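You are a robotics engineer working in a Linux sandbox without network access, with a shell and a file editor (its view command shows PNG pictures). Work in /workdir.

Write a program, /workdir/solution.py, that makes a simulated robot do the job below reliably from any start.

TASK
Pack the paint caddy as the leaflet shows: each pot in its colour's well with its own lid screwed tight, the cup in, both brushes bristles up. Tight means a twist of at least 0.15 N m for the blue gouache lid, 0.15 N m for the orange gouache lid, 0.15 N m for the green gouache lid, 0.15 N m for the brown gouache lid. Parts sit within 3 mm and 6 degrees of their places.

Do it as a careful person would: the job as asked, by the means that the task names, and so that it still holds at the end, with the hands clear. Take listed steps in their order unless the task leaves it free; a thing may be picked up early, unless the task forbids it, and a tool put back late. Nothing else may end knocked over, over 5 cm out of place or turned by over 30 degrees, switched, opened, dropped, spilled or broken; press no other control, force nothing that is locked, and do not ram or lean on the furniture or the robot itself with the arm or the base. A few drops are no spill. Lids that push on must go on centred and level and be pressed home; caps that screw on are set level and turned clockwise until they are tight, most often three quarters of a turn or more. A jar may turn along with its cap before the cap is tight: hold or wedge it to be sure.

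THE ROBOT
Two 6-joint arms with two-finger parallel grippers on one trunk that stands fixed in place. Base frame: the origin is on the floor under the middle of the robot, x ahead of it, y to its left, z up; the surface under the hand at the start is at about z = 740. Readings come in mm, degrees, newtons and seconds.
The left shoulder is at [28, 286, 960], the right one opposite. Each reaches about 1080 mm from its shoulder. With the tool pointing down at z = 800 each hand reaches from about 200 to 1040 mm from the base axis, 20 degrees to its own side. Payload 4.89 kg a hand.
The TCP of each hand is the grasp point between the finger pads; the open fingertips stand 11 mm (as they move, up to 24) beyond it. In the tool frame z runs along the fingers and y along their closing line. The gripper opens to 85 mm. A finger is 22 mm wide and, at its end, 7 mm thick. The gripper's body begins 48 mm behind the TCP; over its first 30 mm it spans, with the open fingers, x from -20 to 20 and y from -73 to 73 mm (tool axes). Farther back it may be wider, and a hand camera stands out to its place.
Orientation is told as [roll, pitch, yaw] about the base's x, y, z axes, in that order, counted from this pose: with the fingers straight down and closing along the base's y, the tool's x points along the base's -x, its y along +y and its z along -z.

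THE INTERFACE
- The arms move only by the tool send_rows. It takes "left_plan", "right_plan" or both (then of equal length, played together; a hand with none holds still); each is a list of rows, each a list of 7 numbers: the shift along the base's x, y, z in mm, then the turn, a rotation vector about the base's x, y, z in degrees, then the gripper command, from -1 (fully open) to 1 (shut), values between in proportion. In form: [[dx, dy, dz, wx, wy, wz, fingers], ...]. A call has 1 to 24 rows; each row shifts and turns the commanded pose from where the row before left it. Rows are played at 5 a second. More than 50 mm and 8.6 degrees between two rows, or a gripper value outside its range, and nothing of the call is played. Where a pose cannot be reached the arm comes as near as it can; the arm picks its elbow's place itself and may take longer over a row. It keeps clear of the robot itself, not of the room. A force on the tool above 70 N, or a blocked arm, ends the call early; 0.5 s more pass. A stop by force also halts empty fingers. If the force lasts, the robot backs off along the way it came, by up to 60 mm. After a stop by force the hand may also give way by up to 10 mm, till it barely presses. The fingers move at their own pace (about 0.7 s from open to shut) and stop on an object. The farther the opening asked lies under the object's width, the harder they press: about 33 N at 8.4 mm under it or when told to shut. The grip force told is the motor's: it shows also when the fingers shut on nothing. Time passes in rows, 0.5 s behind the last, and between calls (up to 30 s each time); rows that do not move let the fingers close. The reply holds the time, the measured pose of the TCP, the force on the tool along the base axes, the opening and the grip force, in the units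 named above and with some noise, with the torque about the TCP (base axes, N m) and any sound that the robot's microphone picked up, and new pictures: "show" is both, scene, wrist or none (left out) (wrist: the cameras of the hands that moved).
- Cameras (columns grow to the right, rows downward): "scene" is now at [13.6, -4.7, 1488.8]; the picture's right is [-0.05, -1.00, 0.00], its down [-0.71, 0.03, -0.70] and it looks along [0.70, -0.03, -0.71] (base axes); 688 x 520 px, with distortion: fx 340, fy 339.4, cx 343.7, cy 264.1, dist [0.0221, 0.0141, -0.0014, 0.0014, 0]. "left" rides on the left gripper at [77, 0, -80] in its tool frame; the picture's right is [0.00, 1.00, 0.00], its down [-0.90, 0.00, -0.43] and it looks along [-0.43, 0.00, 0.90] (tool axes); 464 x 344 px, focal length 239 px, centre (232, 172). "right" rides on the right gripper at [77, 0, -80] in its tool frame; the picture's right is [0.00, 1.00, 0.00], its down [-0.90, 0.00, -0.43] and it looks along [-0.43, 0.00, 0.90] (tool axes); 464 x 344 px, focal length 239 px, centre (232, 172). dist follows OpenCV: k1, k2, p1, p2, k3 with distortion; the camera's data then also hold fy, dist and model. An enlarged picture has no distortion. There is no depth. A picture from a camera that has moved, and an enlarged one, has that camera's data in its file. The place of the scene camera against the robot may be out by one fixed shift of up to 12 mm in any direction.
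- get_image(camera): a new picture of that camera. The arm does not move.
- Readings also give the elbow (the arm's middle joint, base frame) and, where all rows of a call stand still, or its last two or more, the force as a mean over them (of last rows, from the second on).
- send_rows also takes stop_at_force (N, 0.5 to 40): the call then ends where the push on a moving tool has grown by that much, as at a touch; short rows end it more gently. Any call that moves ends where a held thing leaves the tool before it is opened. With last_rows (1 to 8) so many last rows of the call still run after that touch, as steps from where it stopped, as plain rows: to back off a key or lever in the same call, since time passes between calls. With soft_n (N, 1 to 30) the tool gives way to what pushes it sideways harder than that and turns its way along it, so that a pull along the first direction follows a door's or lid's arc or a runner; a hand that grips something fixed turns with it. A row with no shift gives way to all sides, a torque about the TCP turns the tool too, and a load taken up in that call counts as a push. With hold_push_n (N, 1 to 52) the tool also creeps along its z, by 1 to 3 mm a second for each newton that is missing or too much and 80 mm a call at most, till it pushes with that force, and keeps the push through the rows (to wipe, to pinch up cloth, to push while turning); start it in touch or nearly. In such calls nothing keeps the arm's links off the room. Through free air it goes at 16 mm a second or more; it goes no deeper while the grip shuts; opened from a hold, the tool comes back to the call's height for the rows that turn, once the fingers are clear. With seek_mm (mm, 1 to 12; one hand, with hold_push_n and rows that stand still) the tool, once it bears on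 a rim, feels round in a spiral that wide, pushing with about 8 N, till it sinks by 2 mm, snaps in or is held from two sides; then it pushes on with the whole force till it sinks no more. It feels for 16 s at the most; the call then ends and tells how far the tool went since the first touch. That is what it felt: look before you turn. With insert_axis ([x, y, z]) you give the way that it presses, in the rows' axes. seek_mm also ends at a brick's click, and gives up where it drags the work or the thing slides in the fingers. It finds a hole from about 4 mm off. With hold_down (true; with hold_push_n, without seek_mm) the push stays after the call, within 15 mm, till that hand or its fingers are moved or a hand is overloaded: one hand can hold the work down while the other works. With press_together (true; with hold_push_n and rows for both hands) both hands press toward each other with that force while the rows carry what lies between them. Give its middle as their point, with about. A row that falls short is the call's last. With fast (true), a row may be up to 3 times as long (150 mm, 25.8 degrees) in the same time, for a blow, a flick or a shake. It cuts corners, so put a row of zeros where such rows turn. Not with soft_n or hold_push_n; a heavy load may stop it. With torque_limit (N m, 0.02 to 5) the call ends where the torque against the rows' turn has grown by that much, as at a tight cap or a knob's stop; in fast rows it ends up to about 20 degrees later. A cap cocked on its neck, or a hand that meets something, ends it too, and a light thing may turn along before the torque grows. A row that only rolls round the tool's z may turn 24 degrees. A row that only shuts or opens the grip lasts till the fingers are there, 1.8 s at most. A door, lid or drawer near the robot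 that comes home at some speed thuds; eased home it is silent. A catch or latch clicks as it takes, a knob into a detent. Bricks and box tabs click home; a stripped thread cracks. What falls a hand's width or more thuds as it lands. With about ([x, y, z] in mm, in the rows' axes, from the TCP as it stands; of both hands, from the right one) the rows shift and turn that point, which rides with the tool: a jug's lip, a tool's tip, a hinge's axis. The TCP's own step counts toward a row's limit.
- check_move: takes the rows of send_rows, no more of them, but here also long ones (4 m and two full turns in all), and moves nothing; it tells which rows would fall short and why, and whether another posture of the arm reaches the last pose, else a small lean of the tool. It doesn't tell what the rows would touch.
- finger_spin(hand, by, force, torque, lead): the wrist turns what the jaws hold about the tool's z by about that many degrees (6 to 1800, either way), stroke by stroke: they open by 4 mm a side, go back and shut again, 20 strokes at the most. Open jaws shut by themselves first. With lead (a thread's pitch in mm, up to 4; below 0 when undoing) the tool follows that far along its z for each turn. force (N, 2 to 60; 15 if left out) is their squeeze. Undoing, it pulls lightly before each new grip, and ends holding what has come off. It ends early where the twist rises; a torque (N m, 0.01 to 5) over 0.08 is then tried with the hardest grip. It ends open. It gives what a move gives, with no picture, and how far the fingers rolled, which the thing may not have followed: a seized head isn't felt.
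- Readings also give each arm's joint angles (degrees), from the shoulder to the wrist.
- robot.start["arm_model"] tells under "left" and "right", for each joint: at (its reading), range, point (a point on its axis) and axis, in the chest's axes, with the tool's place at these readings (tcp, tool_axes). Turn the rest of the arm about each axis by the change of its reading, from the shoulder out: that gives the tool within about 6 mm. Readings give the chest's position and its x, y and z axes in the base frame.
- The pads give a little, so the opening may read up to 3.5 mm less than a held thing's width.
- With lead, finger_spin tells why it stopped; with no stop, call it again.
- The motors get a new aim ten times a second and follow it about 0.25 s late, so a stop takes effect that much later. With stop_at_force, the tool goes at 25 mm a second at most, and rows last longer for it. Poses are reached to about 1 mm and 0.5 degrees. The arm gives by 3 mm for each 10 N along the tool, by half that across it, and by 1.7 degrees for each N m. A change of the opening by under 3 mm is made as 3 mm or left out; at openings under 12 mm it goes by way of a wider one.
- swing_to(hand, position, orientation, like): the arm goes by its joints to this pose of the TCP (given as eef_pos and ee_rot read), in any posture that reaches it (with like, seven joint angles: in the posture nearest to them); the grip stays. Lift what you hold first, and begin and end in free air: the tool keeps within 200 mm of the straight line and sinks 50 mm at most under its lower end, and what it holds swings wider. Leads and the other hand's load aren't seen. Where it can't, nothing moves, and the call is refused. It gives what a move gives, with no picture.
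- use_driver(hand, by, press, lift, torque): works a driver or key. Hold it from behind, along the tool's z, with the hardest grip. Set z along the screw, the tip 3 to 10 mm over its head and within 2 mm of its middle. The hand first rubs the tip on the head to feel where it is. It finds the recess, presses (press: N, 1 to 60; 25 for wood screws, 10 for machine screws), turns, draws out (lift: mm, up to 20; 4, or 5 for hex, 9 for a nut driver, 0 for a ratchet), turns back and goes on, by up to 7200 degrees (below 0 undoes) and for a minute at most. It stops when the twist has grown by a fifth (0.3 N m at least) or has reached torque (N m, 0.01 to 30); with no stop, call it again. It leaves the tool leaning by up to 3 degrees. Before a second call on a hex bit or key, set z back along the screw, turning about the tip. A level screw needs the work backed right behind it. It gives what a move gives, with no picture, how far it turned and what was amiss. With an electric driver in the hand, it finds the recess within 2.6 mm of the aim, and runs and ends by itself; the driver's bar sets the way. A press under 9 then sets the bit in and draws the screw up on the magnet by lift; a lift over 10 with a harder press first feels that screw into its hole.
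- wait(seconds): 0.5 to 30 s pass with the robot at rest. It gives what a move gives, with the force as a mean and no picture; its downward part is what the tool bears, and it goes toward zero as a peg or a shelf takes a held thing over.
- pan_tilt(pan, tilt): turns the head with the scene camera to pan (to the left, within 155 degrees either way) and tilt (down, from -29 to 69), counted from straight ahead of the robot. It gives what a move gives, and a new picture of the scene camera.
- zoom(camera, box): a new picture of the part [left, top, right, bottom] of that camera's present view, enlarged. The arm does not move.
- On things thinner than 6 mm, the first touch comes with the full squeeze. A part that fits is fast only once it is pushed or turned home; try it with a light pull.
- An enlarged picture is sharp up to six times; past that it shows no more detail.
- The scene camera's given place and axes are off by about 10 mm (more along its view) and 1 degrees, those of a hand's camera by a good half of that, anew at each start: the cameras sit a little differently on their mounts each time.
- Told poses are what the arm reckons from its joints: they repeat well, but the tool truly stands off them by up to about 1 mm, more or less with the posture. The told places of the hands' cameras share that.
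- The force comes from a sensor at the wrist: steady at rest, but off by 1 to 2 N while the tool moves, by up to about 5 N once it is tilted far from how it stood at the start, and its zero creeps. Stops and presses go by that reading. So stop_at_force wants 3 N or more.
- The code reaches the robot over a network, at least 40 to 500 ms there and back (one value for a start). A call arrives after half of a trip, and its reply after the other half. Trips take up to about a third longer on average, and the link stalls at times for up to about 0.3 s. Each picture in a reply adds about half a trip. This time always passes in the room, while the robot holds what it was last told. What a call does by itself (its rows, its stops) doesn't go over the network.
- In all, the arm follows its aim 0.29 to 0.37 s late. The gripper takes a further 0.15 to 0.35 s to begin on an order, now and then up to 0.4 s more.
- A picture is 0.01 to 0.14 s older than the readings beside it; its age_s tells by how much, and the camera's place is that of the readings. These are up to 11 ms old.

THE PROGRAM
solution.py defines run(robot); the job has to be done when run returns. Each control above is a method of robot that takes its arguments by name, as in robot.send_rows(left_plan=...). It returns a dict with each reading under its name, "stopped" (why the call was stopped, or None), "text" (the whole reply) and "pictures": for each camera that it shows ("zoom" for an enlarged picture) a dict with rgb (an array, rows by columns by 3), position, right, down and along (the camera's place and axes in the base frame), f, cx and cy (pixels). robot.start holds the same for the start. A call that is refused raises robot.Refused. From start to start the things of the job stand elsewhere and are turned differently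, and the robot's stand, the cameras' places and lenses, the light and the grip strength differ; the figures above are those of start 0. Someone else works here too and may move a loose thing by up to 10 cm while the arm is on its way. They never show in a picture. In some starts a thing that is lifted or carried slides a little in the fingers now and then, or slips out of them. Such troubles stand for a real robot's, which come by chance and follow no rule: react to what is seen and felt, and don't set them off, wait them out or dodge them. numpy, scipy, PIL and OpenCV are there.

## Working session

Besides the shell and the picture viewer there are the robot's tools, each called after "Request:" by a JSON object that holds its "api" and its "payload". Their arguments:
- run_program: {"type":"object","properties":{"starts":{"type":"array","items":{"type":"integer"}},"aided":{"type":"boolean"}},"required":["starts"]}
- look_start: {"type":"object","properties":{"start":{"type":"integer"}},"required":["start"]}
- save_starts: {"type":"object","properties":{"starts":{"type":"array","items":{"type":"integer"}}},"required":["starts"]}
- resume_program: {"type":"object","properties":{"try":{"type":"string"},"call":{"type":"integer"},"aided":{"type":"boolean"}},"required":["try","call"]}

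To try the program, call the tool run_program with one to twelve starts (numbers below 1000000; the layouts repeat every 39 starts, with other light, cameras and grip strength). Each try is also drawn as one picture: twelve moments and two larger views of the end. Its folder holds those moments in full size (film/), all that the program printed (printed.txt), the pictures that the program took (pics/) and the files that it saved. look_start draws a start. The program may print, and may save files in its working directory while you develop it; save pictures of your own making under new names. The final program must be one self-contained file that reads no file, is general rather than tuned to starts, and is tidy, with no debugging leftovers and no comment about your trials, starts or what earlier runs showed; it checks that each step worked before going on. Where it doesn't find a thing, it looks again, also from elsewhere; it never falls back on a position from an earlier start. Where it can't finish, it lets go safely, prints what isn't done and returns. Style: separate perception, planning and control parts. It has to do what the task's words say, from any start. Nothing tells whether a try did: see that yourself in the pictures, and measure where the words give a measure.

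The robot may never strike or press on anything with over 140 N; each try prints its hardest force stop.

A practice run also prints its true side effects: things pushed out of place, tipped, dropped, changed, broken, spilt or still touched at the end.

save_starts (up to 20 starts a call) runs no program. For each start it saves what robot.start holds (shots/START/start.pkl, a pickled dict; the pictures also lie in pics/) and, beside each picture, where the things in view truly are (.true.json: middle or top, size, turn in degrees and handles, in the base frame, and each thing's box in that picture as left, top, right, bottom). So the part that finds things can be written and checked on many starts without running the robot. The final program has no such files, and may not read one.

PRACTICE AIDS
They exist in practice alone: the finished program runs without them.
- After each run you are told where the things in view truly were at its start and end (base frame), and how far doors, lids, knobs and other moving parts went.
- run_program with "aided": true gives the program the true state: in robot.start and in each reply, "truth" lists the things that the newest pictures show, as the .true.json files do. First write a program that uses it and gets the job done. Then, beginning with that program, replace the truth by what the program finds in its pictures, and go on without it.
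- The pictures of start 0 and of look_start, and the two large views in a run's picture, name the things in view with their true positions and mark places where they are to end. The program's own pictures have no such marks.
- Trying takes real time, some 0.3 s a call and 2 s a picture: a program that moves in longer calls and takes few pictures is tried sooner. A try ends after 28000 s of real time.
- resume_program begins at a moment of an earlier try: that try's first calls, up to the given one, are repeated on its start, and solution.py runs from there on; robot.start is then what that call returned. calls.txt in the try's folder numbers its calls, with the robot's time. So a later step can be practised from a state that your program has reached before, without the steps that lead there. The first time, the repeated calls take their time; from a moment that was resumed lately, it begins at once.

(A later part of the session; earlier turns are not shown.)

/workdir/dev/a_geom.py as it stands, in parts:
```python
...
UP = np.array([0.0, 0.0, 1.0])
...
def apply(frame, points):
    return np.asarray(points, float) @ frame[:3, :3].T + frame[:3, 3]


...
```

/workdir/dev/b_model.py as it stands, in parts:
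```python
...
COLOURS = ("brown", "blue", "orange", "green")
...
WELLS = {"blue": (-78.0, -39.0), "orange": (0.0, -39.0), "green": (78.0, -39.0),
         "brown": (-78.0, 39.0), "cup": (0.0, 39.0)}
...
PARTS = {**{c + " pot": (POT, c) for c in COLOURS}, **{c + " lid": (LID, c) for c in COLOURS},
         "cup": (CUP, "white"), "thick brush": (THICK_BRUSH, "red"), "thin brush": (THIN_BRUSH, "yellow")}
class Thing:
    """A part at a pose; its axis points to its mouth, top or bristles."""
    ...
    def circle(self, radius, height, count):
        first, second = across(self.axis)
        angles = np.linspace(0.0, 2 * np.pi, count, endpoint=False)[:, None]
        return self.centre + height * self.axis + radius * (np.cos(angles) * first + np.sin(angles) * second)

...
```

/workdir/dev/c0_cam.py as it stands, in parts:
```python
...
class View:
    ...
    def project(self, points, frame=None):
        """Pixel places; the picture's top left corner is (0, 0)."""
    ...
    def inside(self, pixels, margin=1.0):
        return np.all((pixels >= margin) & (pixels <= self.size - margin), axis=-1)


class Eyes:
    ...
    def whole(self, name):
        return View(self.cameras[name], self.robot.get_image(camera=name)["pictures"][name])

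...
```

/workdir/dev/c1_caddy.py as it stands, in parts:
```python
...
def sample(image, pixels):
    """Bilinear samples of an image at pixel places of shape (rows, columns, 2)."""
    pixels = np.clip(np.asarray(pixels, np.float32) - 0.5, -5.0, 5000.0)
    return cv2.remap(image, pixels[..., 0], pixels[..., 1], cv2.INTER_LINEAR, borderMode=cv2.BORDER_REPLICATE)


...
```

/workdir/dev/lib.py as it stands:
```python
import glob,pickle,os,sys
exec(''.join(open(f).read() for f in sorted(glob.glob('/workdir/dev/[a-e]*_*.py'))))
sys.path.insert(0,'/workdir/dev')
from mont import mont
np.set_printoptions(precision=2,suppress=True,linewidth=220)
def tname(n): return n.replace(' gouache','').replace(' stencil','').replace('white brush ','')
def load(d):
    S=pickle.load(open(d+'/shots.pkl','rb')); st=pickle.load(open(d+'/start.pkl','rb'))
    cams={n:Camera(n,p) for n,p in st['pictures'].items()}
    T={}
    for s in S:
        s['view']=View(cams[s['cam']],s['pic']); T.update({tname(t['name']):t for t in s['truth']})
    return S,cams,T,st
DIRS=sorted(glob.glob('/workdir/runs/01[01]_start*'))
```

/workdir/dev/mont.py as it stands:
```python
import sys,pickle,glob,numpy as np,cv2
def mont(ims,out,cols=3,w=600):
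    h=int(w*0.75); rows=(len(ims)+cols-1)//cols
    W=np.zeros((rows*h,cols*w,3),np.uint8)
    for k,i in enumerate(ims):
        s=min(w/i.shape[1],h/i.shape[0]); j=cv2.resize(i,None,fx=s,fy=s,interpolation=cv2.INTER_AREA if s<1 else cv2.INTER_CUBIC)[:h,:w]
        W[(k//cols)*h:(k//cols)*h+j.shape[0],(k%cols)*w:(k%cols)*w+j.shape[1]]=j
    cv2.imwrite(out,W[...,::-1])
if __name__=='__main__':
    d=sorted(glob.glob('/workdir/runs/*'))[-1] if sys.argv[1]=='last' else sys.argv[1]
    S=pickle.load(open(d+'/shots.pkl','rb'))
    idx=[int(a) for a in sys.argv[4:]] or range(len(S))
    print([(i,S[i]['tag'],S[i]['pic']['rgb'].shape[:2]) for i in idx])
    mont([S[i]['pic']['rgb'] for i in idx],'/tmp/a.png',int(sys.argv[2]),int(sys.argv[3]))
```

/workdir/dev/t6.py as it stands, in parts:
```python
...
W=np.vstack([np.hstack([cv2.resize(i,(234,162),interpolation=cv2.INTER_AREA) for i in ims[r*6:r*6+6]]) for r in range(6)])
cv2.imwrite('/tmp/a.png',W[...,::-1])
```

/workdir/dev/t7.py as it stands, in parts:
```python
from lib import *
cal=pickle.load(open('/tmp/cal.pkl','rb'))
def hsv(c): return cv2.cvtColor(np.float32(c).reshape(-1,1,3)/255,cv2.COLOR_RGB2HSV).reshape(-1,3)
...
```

```bash
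cd /workdir/dev; cat > t8.py <<'E'
from lib import *
import matplotlib; matplotlib.use('Agg'); import matplotlib.pyplot as plt
E
python3 t8.py 2>&1 | tail -1; cat > t8.py <<'E'
from lib import *
cal=pickle.load(open('/tmp/cal.pkl','rb'))
def gains(rgb):
    f=cv2.blur(rgb.astype(np.float32)/255,(5,5)); h,s,v=cv2.split(cv2.cvtColor(f,cv2.COLOR_RGB2HSV))
    m=(h>58)&(h<170)&(s>0.11)&(s<0.36)&(v>0.2)
    c=np.median(f[m]/f[m][:,1:2],0); return (np.array([0.865,1,0.82])/c).astype(np.float32)
P={}
def add(k,v,pts,g):
    p=v.project(pts); p=p[v.inside(p,3)]
    if len(p)==0: return
    f=cv2.GaussianBlur(v.rgb.astype(np.float32)/255,(0,0),0.8)*g
    P.setdefault(k,[]).append(cv2.cvtColor(sample(f,p[None]),cv2.COLOR_RGB2HSV)[0])
rng=np.random.default_rng(0)
for d in DIRS:
    S,cams,T,st=load(d); f=cal[d][1]
    for n,c in cams.items(): c.error=cal[d][0][n]
    G={n:gains([s for s in S if s['cam']==n and s['tag'] in('whole','calib')][0]['view'].rgb) for n in cams}
    G0={n:gains(c.whole.rgb) for n,c in cams.items()}
    print(d[-7:],*[(G[n][[0,2]],G0[n][[0,2]]) for n in cams]) if d in DIRS[:3] else 0
    for s in S:
        v=s['view']; g=G[s['cam']]; n=s['tag']
        if n in PARTS and (T[n]['tilt']<2 or 'brush' in n):
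            sh=PARTS[n][0]; t=Thing(n,T[n]['centre'],UP)
            a=rng.uniform(0,6.3,150); r=np.sqrt(rng.uniform(0,1,150))*(sh.radius-3); z=rng.uniform(-sh.half+2,sh.half-2,150)
            if 'brush' in n:
                add('red',v,t.centre+np.column_stack([rng.uniform(-50,15,50),np.zeros(50),np.zeros(50)]),g); 
                add('yellow',v,t.centre+np.column_stack([rng.uniform(-50,15,50),np.zeros(50)-60,np.zeros(50)-2]),g); continue
            add(PARTS[n][1],v,t.centre+np.column_stack([r*np.cos(a),r*np.sin(a),z]),g)
        if n in('calib','caddy'):
            add('wood',v,apply(f,np.array([[x,y,20.3] for x in range(-110,40,5) for y in (-75,0,75)])),g)
            add('wall',v,apply(f,np.array([[x,y,12] for x in (-78,0) for y in (-39,39)]).repeat(20,0)+rng.uniform(-14,14,(80,3))*[1,1,0]),g)
            add('table',v,apply(f,np.array([[x,y,0] for x in range(-110,110,5) for y in (-115,-95,95)])),g)
            a=np.linspace(0,6.3,20)
            for c in COLOURS: add('ring '+c,v,apply(f,np.column_stack([WELLS[c][0]+26.5*np.cos(a),WELLS[c][1]+26.5*np.sin(a),a*0+20.3])),g)
col={'red':(255,0,0),'yellow':(200,200,0),'blue':(0,0,255),'green':(0,200,0),'orange':(255,128,0),'brown':(90,30,10),'white':(255,0,255),'wood':(0,200,200),'wall':(120,120,255),'table':(100,100,100)}
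im=np.full((900,1400,3),255,np.uint8)
for k in P:
    if k.startswith('ring'): continue
    H=np.vstack(P[k]); H=H[rng.permutation(len(H))[:2500]]; h=(H[:,0]+20)%360
    for hh,s,v in zip(h,H[:,1],H[:,2]):
        x=int(hh*9 if hh<90 else 810+(hh-90)*3); cv2.circle(im,(x,int(450-s*440)),1,col[k],-1); cv2.circle(im,(x,int(890-v*400)),1,col[k],-1)
for hh in list(range(0,90,10))+list(range(90,290,20)):
    x=int(hh*9 if hh<90 else 810+(hh-90)*3); cv2.putText(im,str(hh-20),(x,465),0,.4,(0,0,0)); cv2.line(im,(x,0),(x,900),(220,220,220))
for s in np.arange(0,1.01,.1): cv2.putText(im,'%.1f'%s,(1360,int(450-s*440)),0,.4,(0,0,0)); cv2.putText(im,'%.1f'%s,(1360,int(890-s*400)),0,.4,(0,0,0))
cv2.imwrite('/tmp/a.png',im[...,::-1])
for k in P:
    H=np.vstack(P[k]); H[:,0]=(H[:,0]+20)%360-20; print('%-12s'%k,*np.percentile(H,[2,10,50,90,98],axis=0).T)
E
python3 t8.py
```

```text
ModuleNotFoundError: No module named 'matplotlib'
start11 (array([0.96, 1.09], dtype=float32), array([0.96, 1.07], dtype=float32)) (array([0.99, 1.02], dtype=float32), array([0.99, 1.06], dtype=float32)) (array([0.99, 1.02], dtype=float32), array([1., 1.], dtype=float32))
_start2 (array([1.01, 1.01], dtype=float32), array([1.02, 1.02], dtype=float32)) (array([1.  , 1.01], dtype=float32), array([1.  , 1.01], dtype=float32)) (array([0.97, 1.  ], dtype=float32), array([0.96, 0.95], dtype=float32))
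start14 (array([1.03, 0.98], dtype=float32), array([1.04, 0.98], dtype=float32)) (array([0.97, 0.98], dtype=float32), array([0.97, 0.99], dtype=float32)) (array([1.  , 0.97], dtype=float32), array([1.01, 0.95], dtype=float32))
wood         [33.28 37.96 41.94 46.99 56.04] [0.18 0.22 0.3  0.4  0.45] [0.68 0.78 0.9  0.97 1.  ]
wall         [30.36 33.9  37.17 41.56 44.54] [0.29 0.34 0.41 0.52 0.58] [0.48 0.6  0.76 0.87 0.94]
table        [ 32.75  41.46  99.55 110.22 116.01] [0.13 0.15 0.19 0.28 0.54] [0.29 0.38 0.51 0.85 0.97]
ring brown   [19.14 21.78 25.58 30.39 33.36] [0.45 0.5  0.59 0.66 0.68] [0.4  0.47 0.55 0.62 0.67]
ring blue    [202.48 204.88 210.01 214.92 217.92] [0.34 0.41 0.58 0.71 0.75] [0.59 0.7  0.83 0.93 0.99]
ring orange  [29.27 31.35 35.04 39.79 45.08] [0.43 0.49 0.63 0.75 0.81] [0.75 0.82 0.92 0.99 1.02]
ring green   [ 97.4  107.74 118.25 123.18 125.98] [0.3  0.4  0.47 0.6  0.65] [0.44 0.52 0.7  0.8  0.87]
blue         [ 32.88 206.02 213.24 219.88 225.67] [0.07 0.55 0.77 0.86 0.9 ] [0.34 0.48 0.72 0.9  0.96]
orange       [17.58 21.67 29.94 36.27 38.67] [0.08 0.62 0.81 0.9  0.93] [0.53 0.66 0.85 0.98 1.  ]
green        [ 39.33 113.11 122.25 124.68 126.16] [0.1  0.46 0.59 0.71 0.76] [0.26 0.37 0.6  0.78 0.86]
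brown        [14.81 17.91 20.09 24.27 38.19] [0.08 0.47 0.64 0.75 0.81] [0.13 0.22 0.42 0.58 0.76]
red          [3.01 3.58 4.61 5.99 6.84] [0.37 0.49 0.76 0.83 0.85] [0.59 0.65 0.85 0.94 1.  ]
yellow       [47.51 48.91 51.56 56.3  59.66] [0.47 0.57 0.78 0.88 0.91] [0.73 0.79 0.93 1.01 1.02]
white        [ 15.52  24.41  37.07  51.34 196.3 ] [0.03 0.08 0.17 0.27 0.36] [0.15 0.29 0.59 0.86 0.93]
```

View /tmp/a.png

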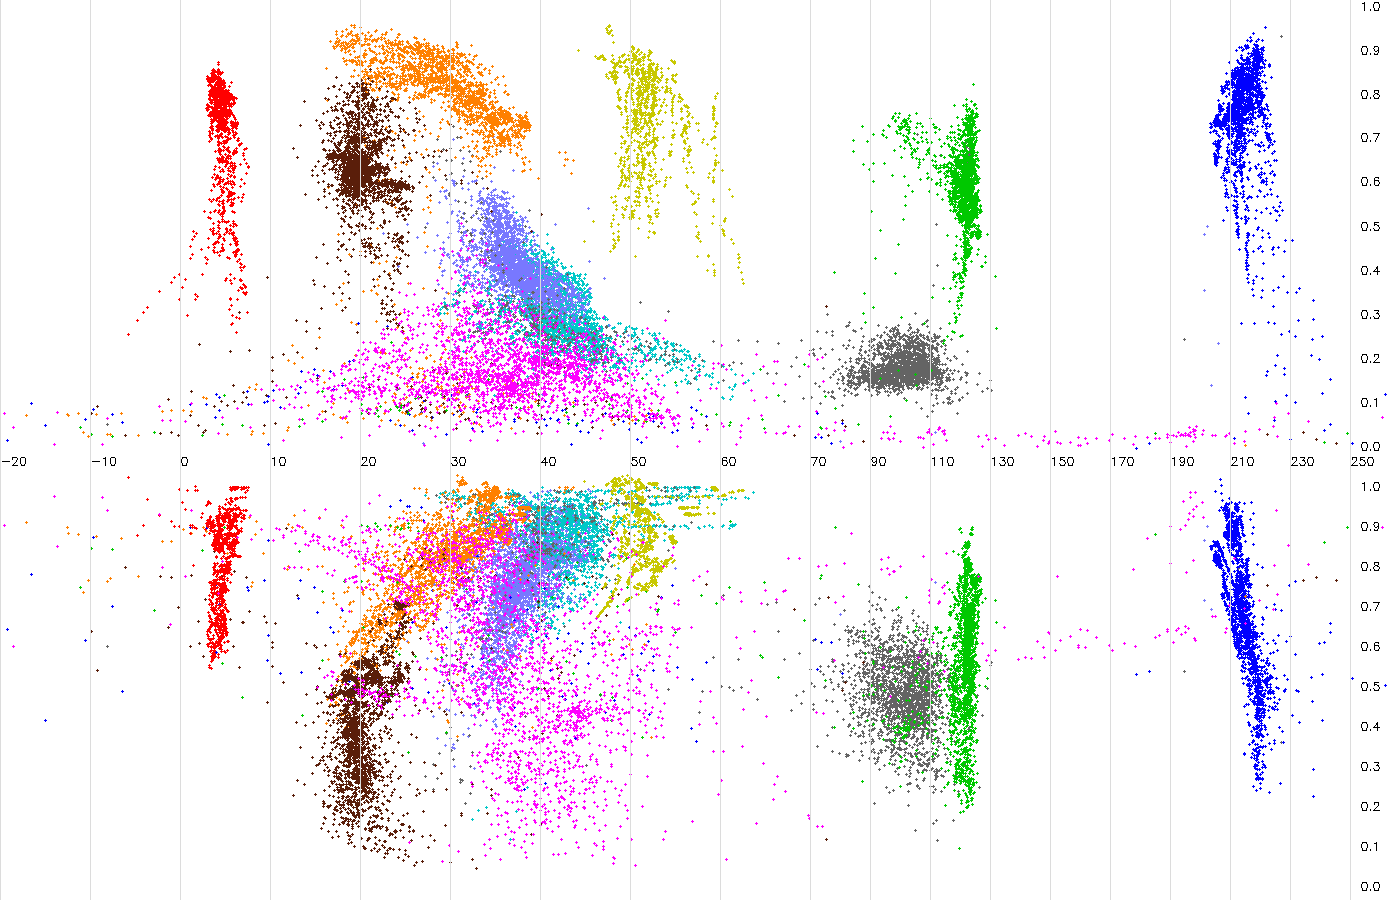

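```bash
cd /workdir/dev; cat > t9.py <<'E'
from lib import *
names=sys.argv[1].split(','); ims={'scene':[],'hand':[]}
for d in DIRS:
    S,cams,T,st=load(d)
    for s in S:
        if s['tag'] in names:
            r=s['view'].rgb; h,w=r.shape[:2]; ims['scene' if s['cam']=='scene' else 'hand'].append(cv2.resize(r[:,(w-h)//2:(w-h)//2+h],(200,200),interpolation=cv2.INTER_AREA))
L=ims['scene'][:14]+ims['hand'][:14]; L+=[L[0]*0]*(-len(L)%7)
cv2.imwrite('/tmp/a.png',np.vstack([np.hstack(L[i:i+7]) for i in range(0,len(L),7)])[...,::-1])
E
python3 t9.py cup
```

```text
(no output)
```

View /tmp/a.png

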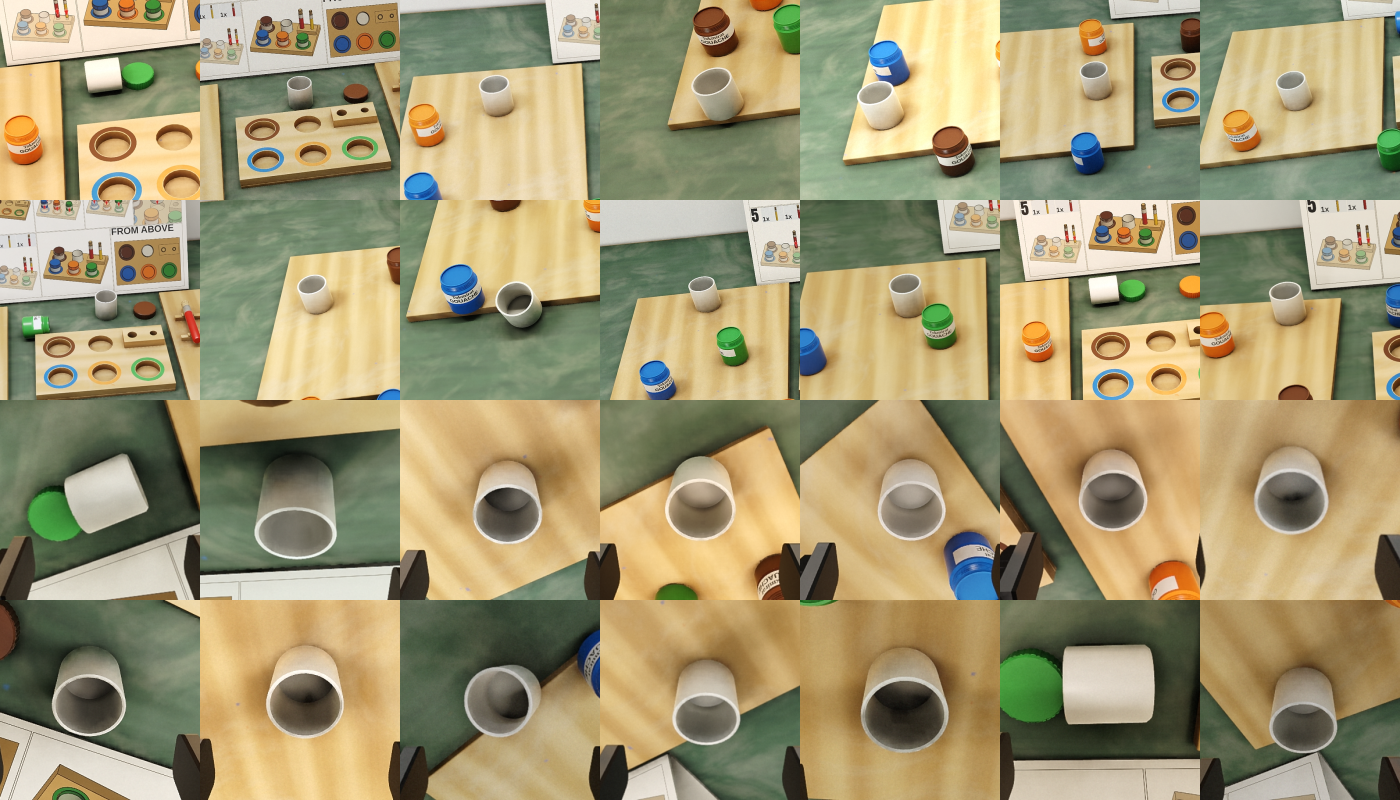

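```bash
cd /workdir/dev; cat > t9.py <<'E'
from lib import *
L=[]
for d in DIRS:
    S,cams,T,st=load(d)
    print(d[-7:],[(n[:5],T[n]['centre'][:2],T[n]['yaw']) for n in T if 'board' in n or 'leaflet' in n or n=='thick brush']) if d in DIRS[:5] else 0
    for s in S:
        n=s['tag']
        if s['cam']!='scene' and n in PARTS:
            if 'pot' in n and T[n]['tilt']>45 and len(L)<5: L.append(s['view'].rgb)
            if d==DIRS[6] and n in('blue pot','orange lid','thick brush','brown lid','green lid'): L.append(s['view'].rgb)
            if d==DIRS[8] and n in('thick brush',): L.append(s['view'].rgb)
mont(L[:9],'/tmp/a.png',3,464); print(T['paint caddy leaflet'])
E
python3 t9.py
```

```text
start11 [('thick', [763.0, -265.0], -90.0), ('paint', [725.0, 210.0], -90.0), ('paint', [994.0, -58.0], -89.0), ('lid w', [725.0, -360.0], -90.0)]
_start2 [('thick', [963.0, -265.0], -90.0), ('paint', [913.0, 210.0], -90.0), ('paint', [1193.0, -87.0], -91.0), ('lid w', [925.0, -360.0], -90.0)]
start14 [('thick', [863.0, -315.0], -90.0), ('paint', [825.0, 160.0], -90.0), ('paint', [1098.0, -135.0], -89.0), ('lid w', [825.0, -410.0], -90.0)]
start15 [('thick', [913.0, -215.0], -90.0), ('paint', [854.0, 274.0], -88.0), ('paint', [1140.0, -25.0], -90.0), ('lid w', [875.0, -310.0], -90.0)]
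start19 [('thick', [913.0, -265.0], -90.0), ('paint', [875.0, 210.0], -90.0), ('paint', [1146.0, -59.0], -91.0), ('lid w', [875.0, -360.0], -90.0)]
{'name': 'paint caddy leaflet', 'centre': [1145.0, -80.0, 873.0], 'size': [420.0, 193.0, 265.0], 'yaw': -91.0, 'tilt': 0, 'foot_top_z': [740.0, 1005.0]}
```

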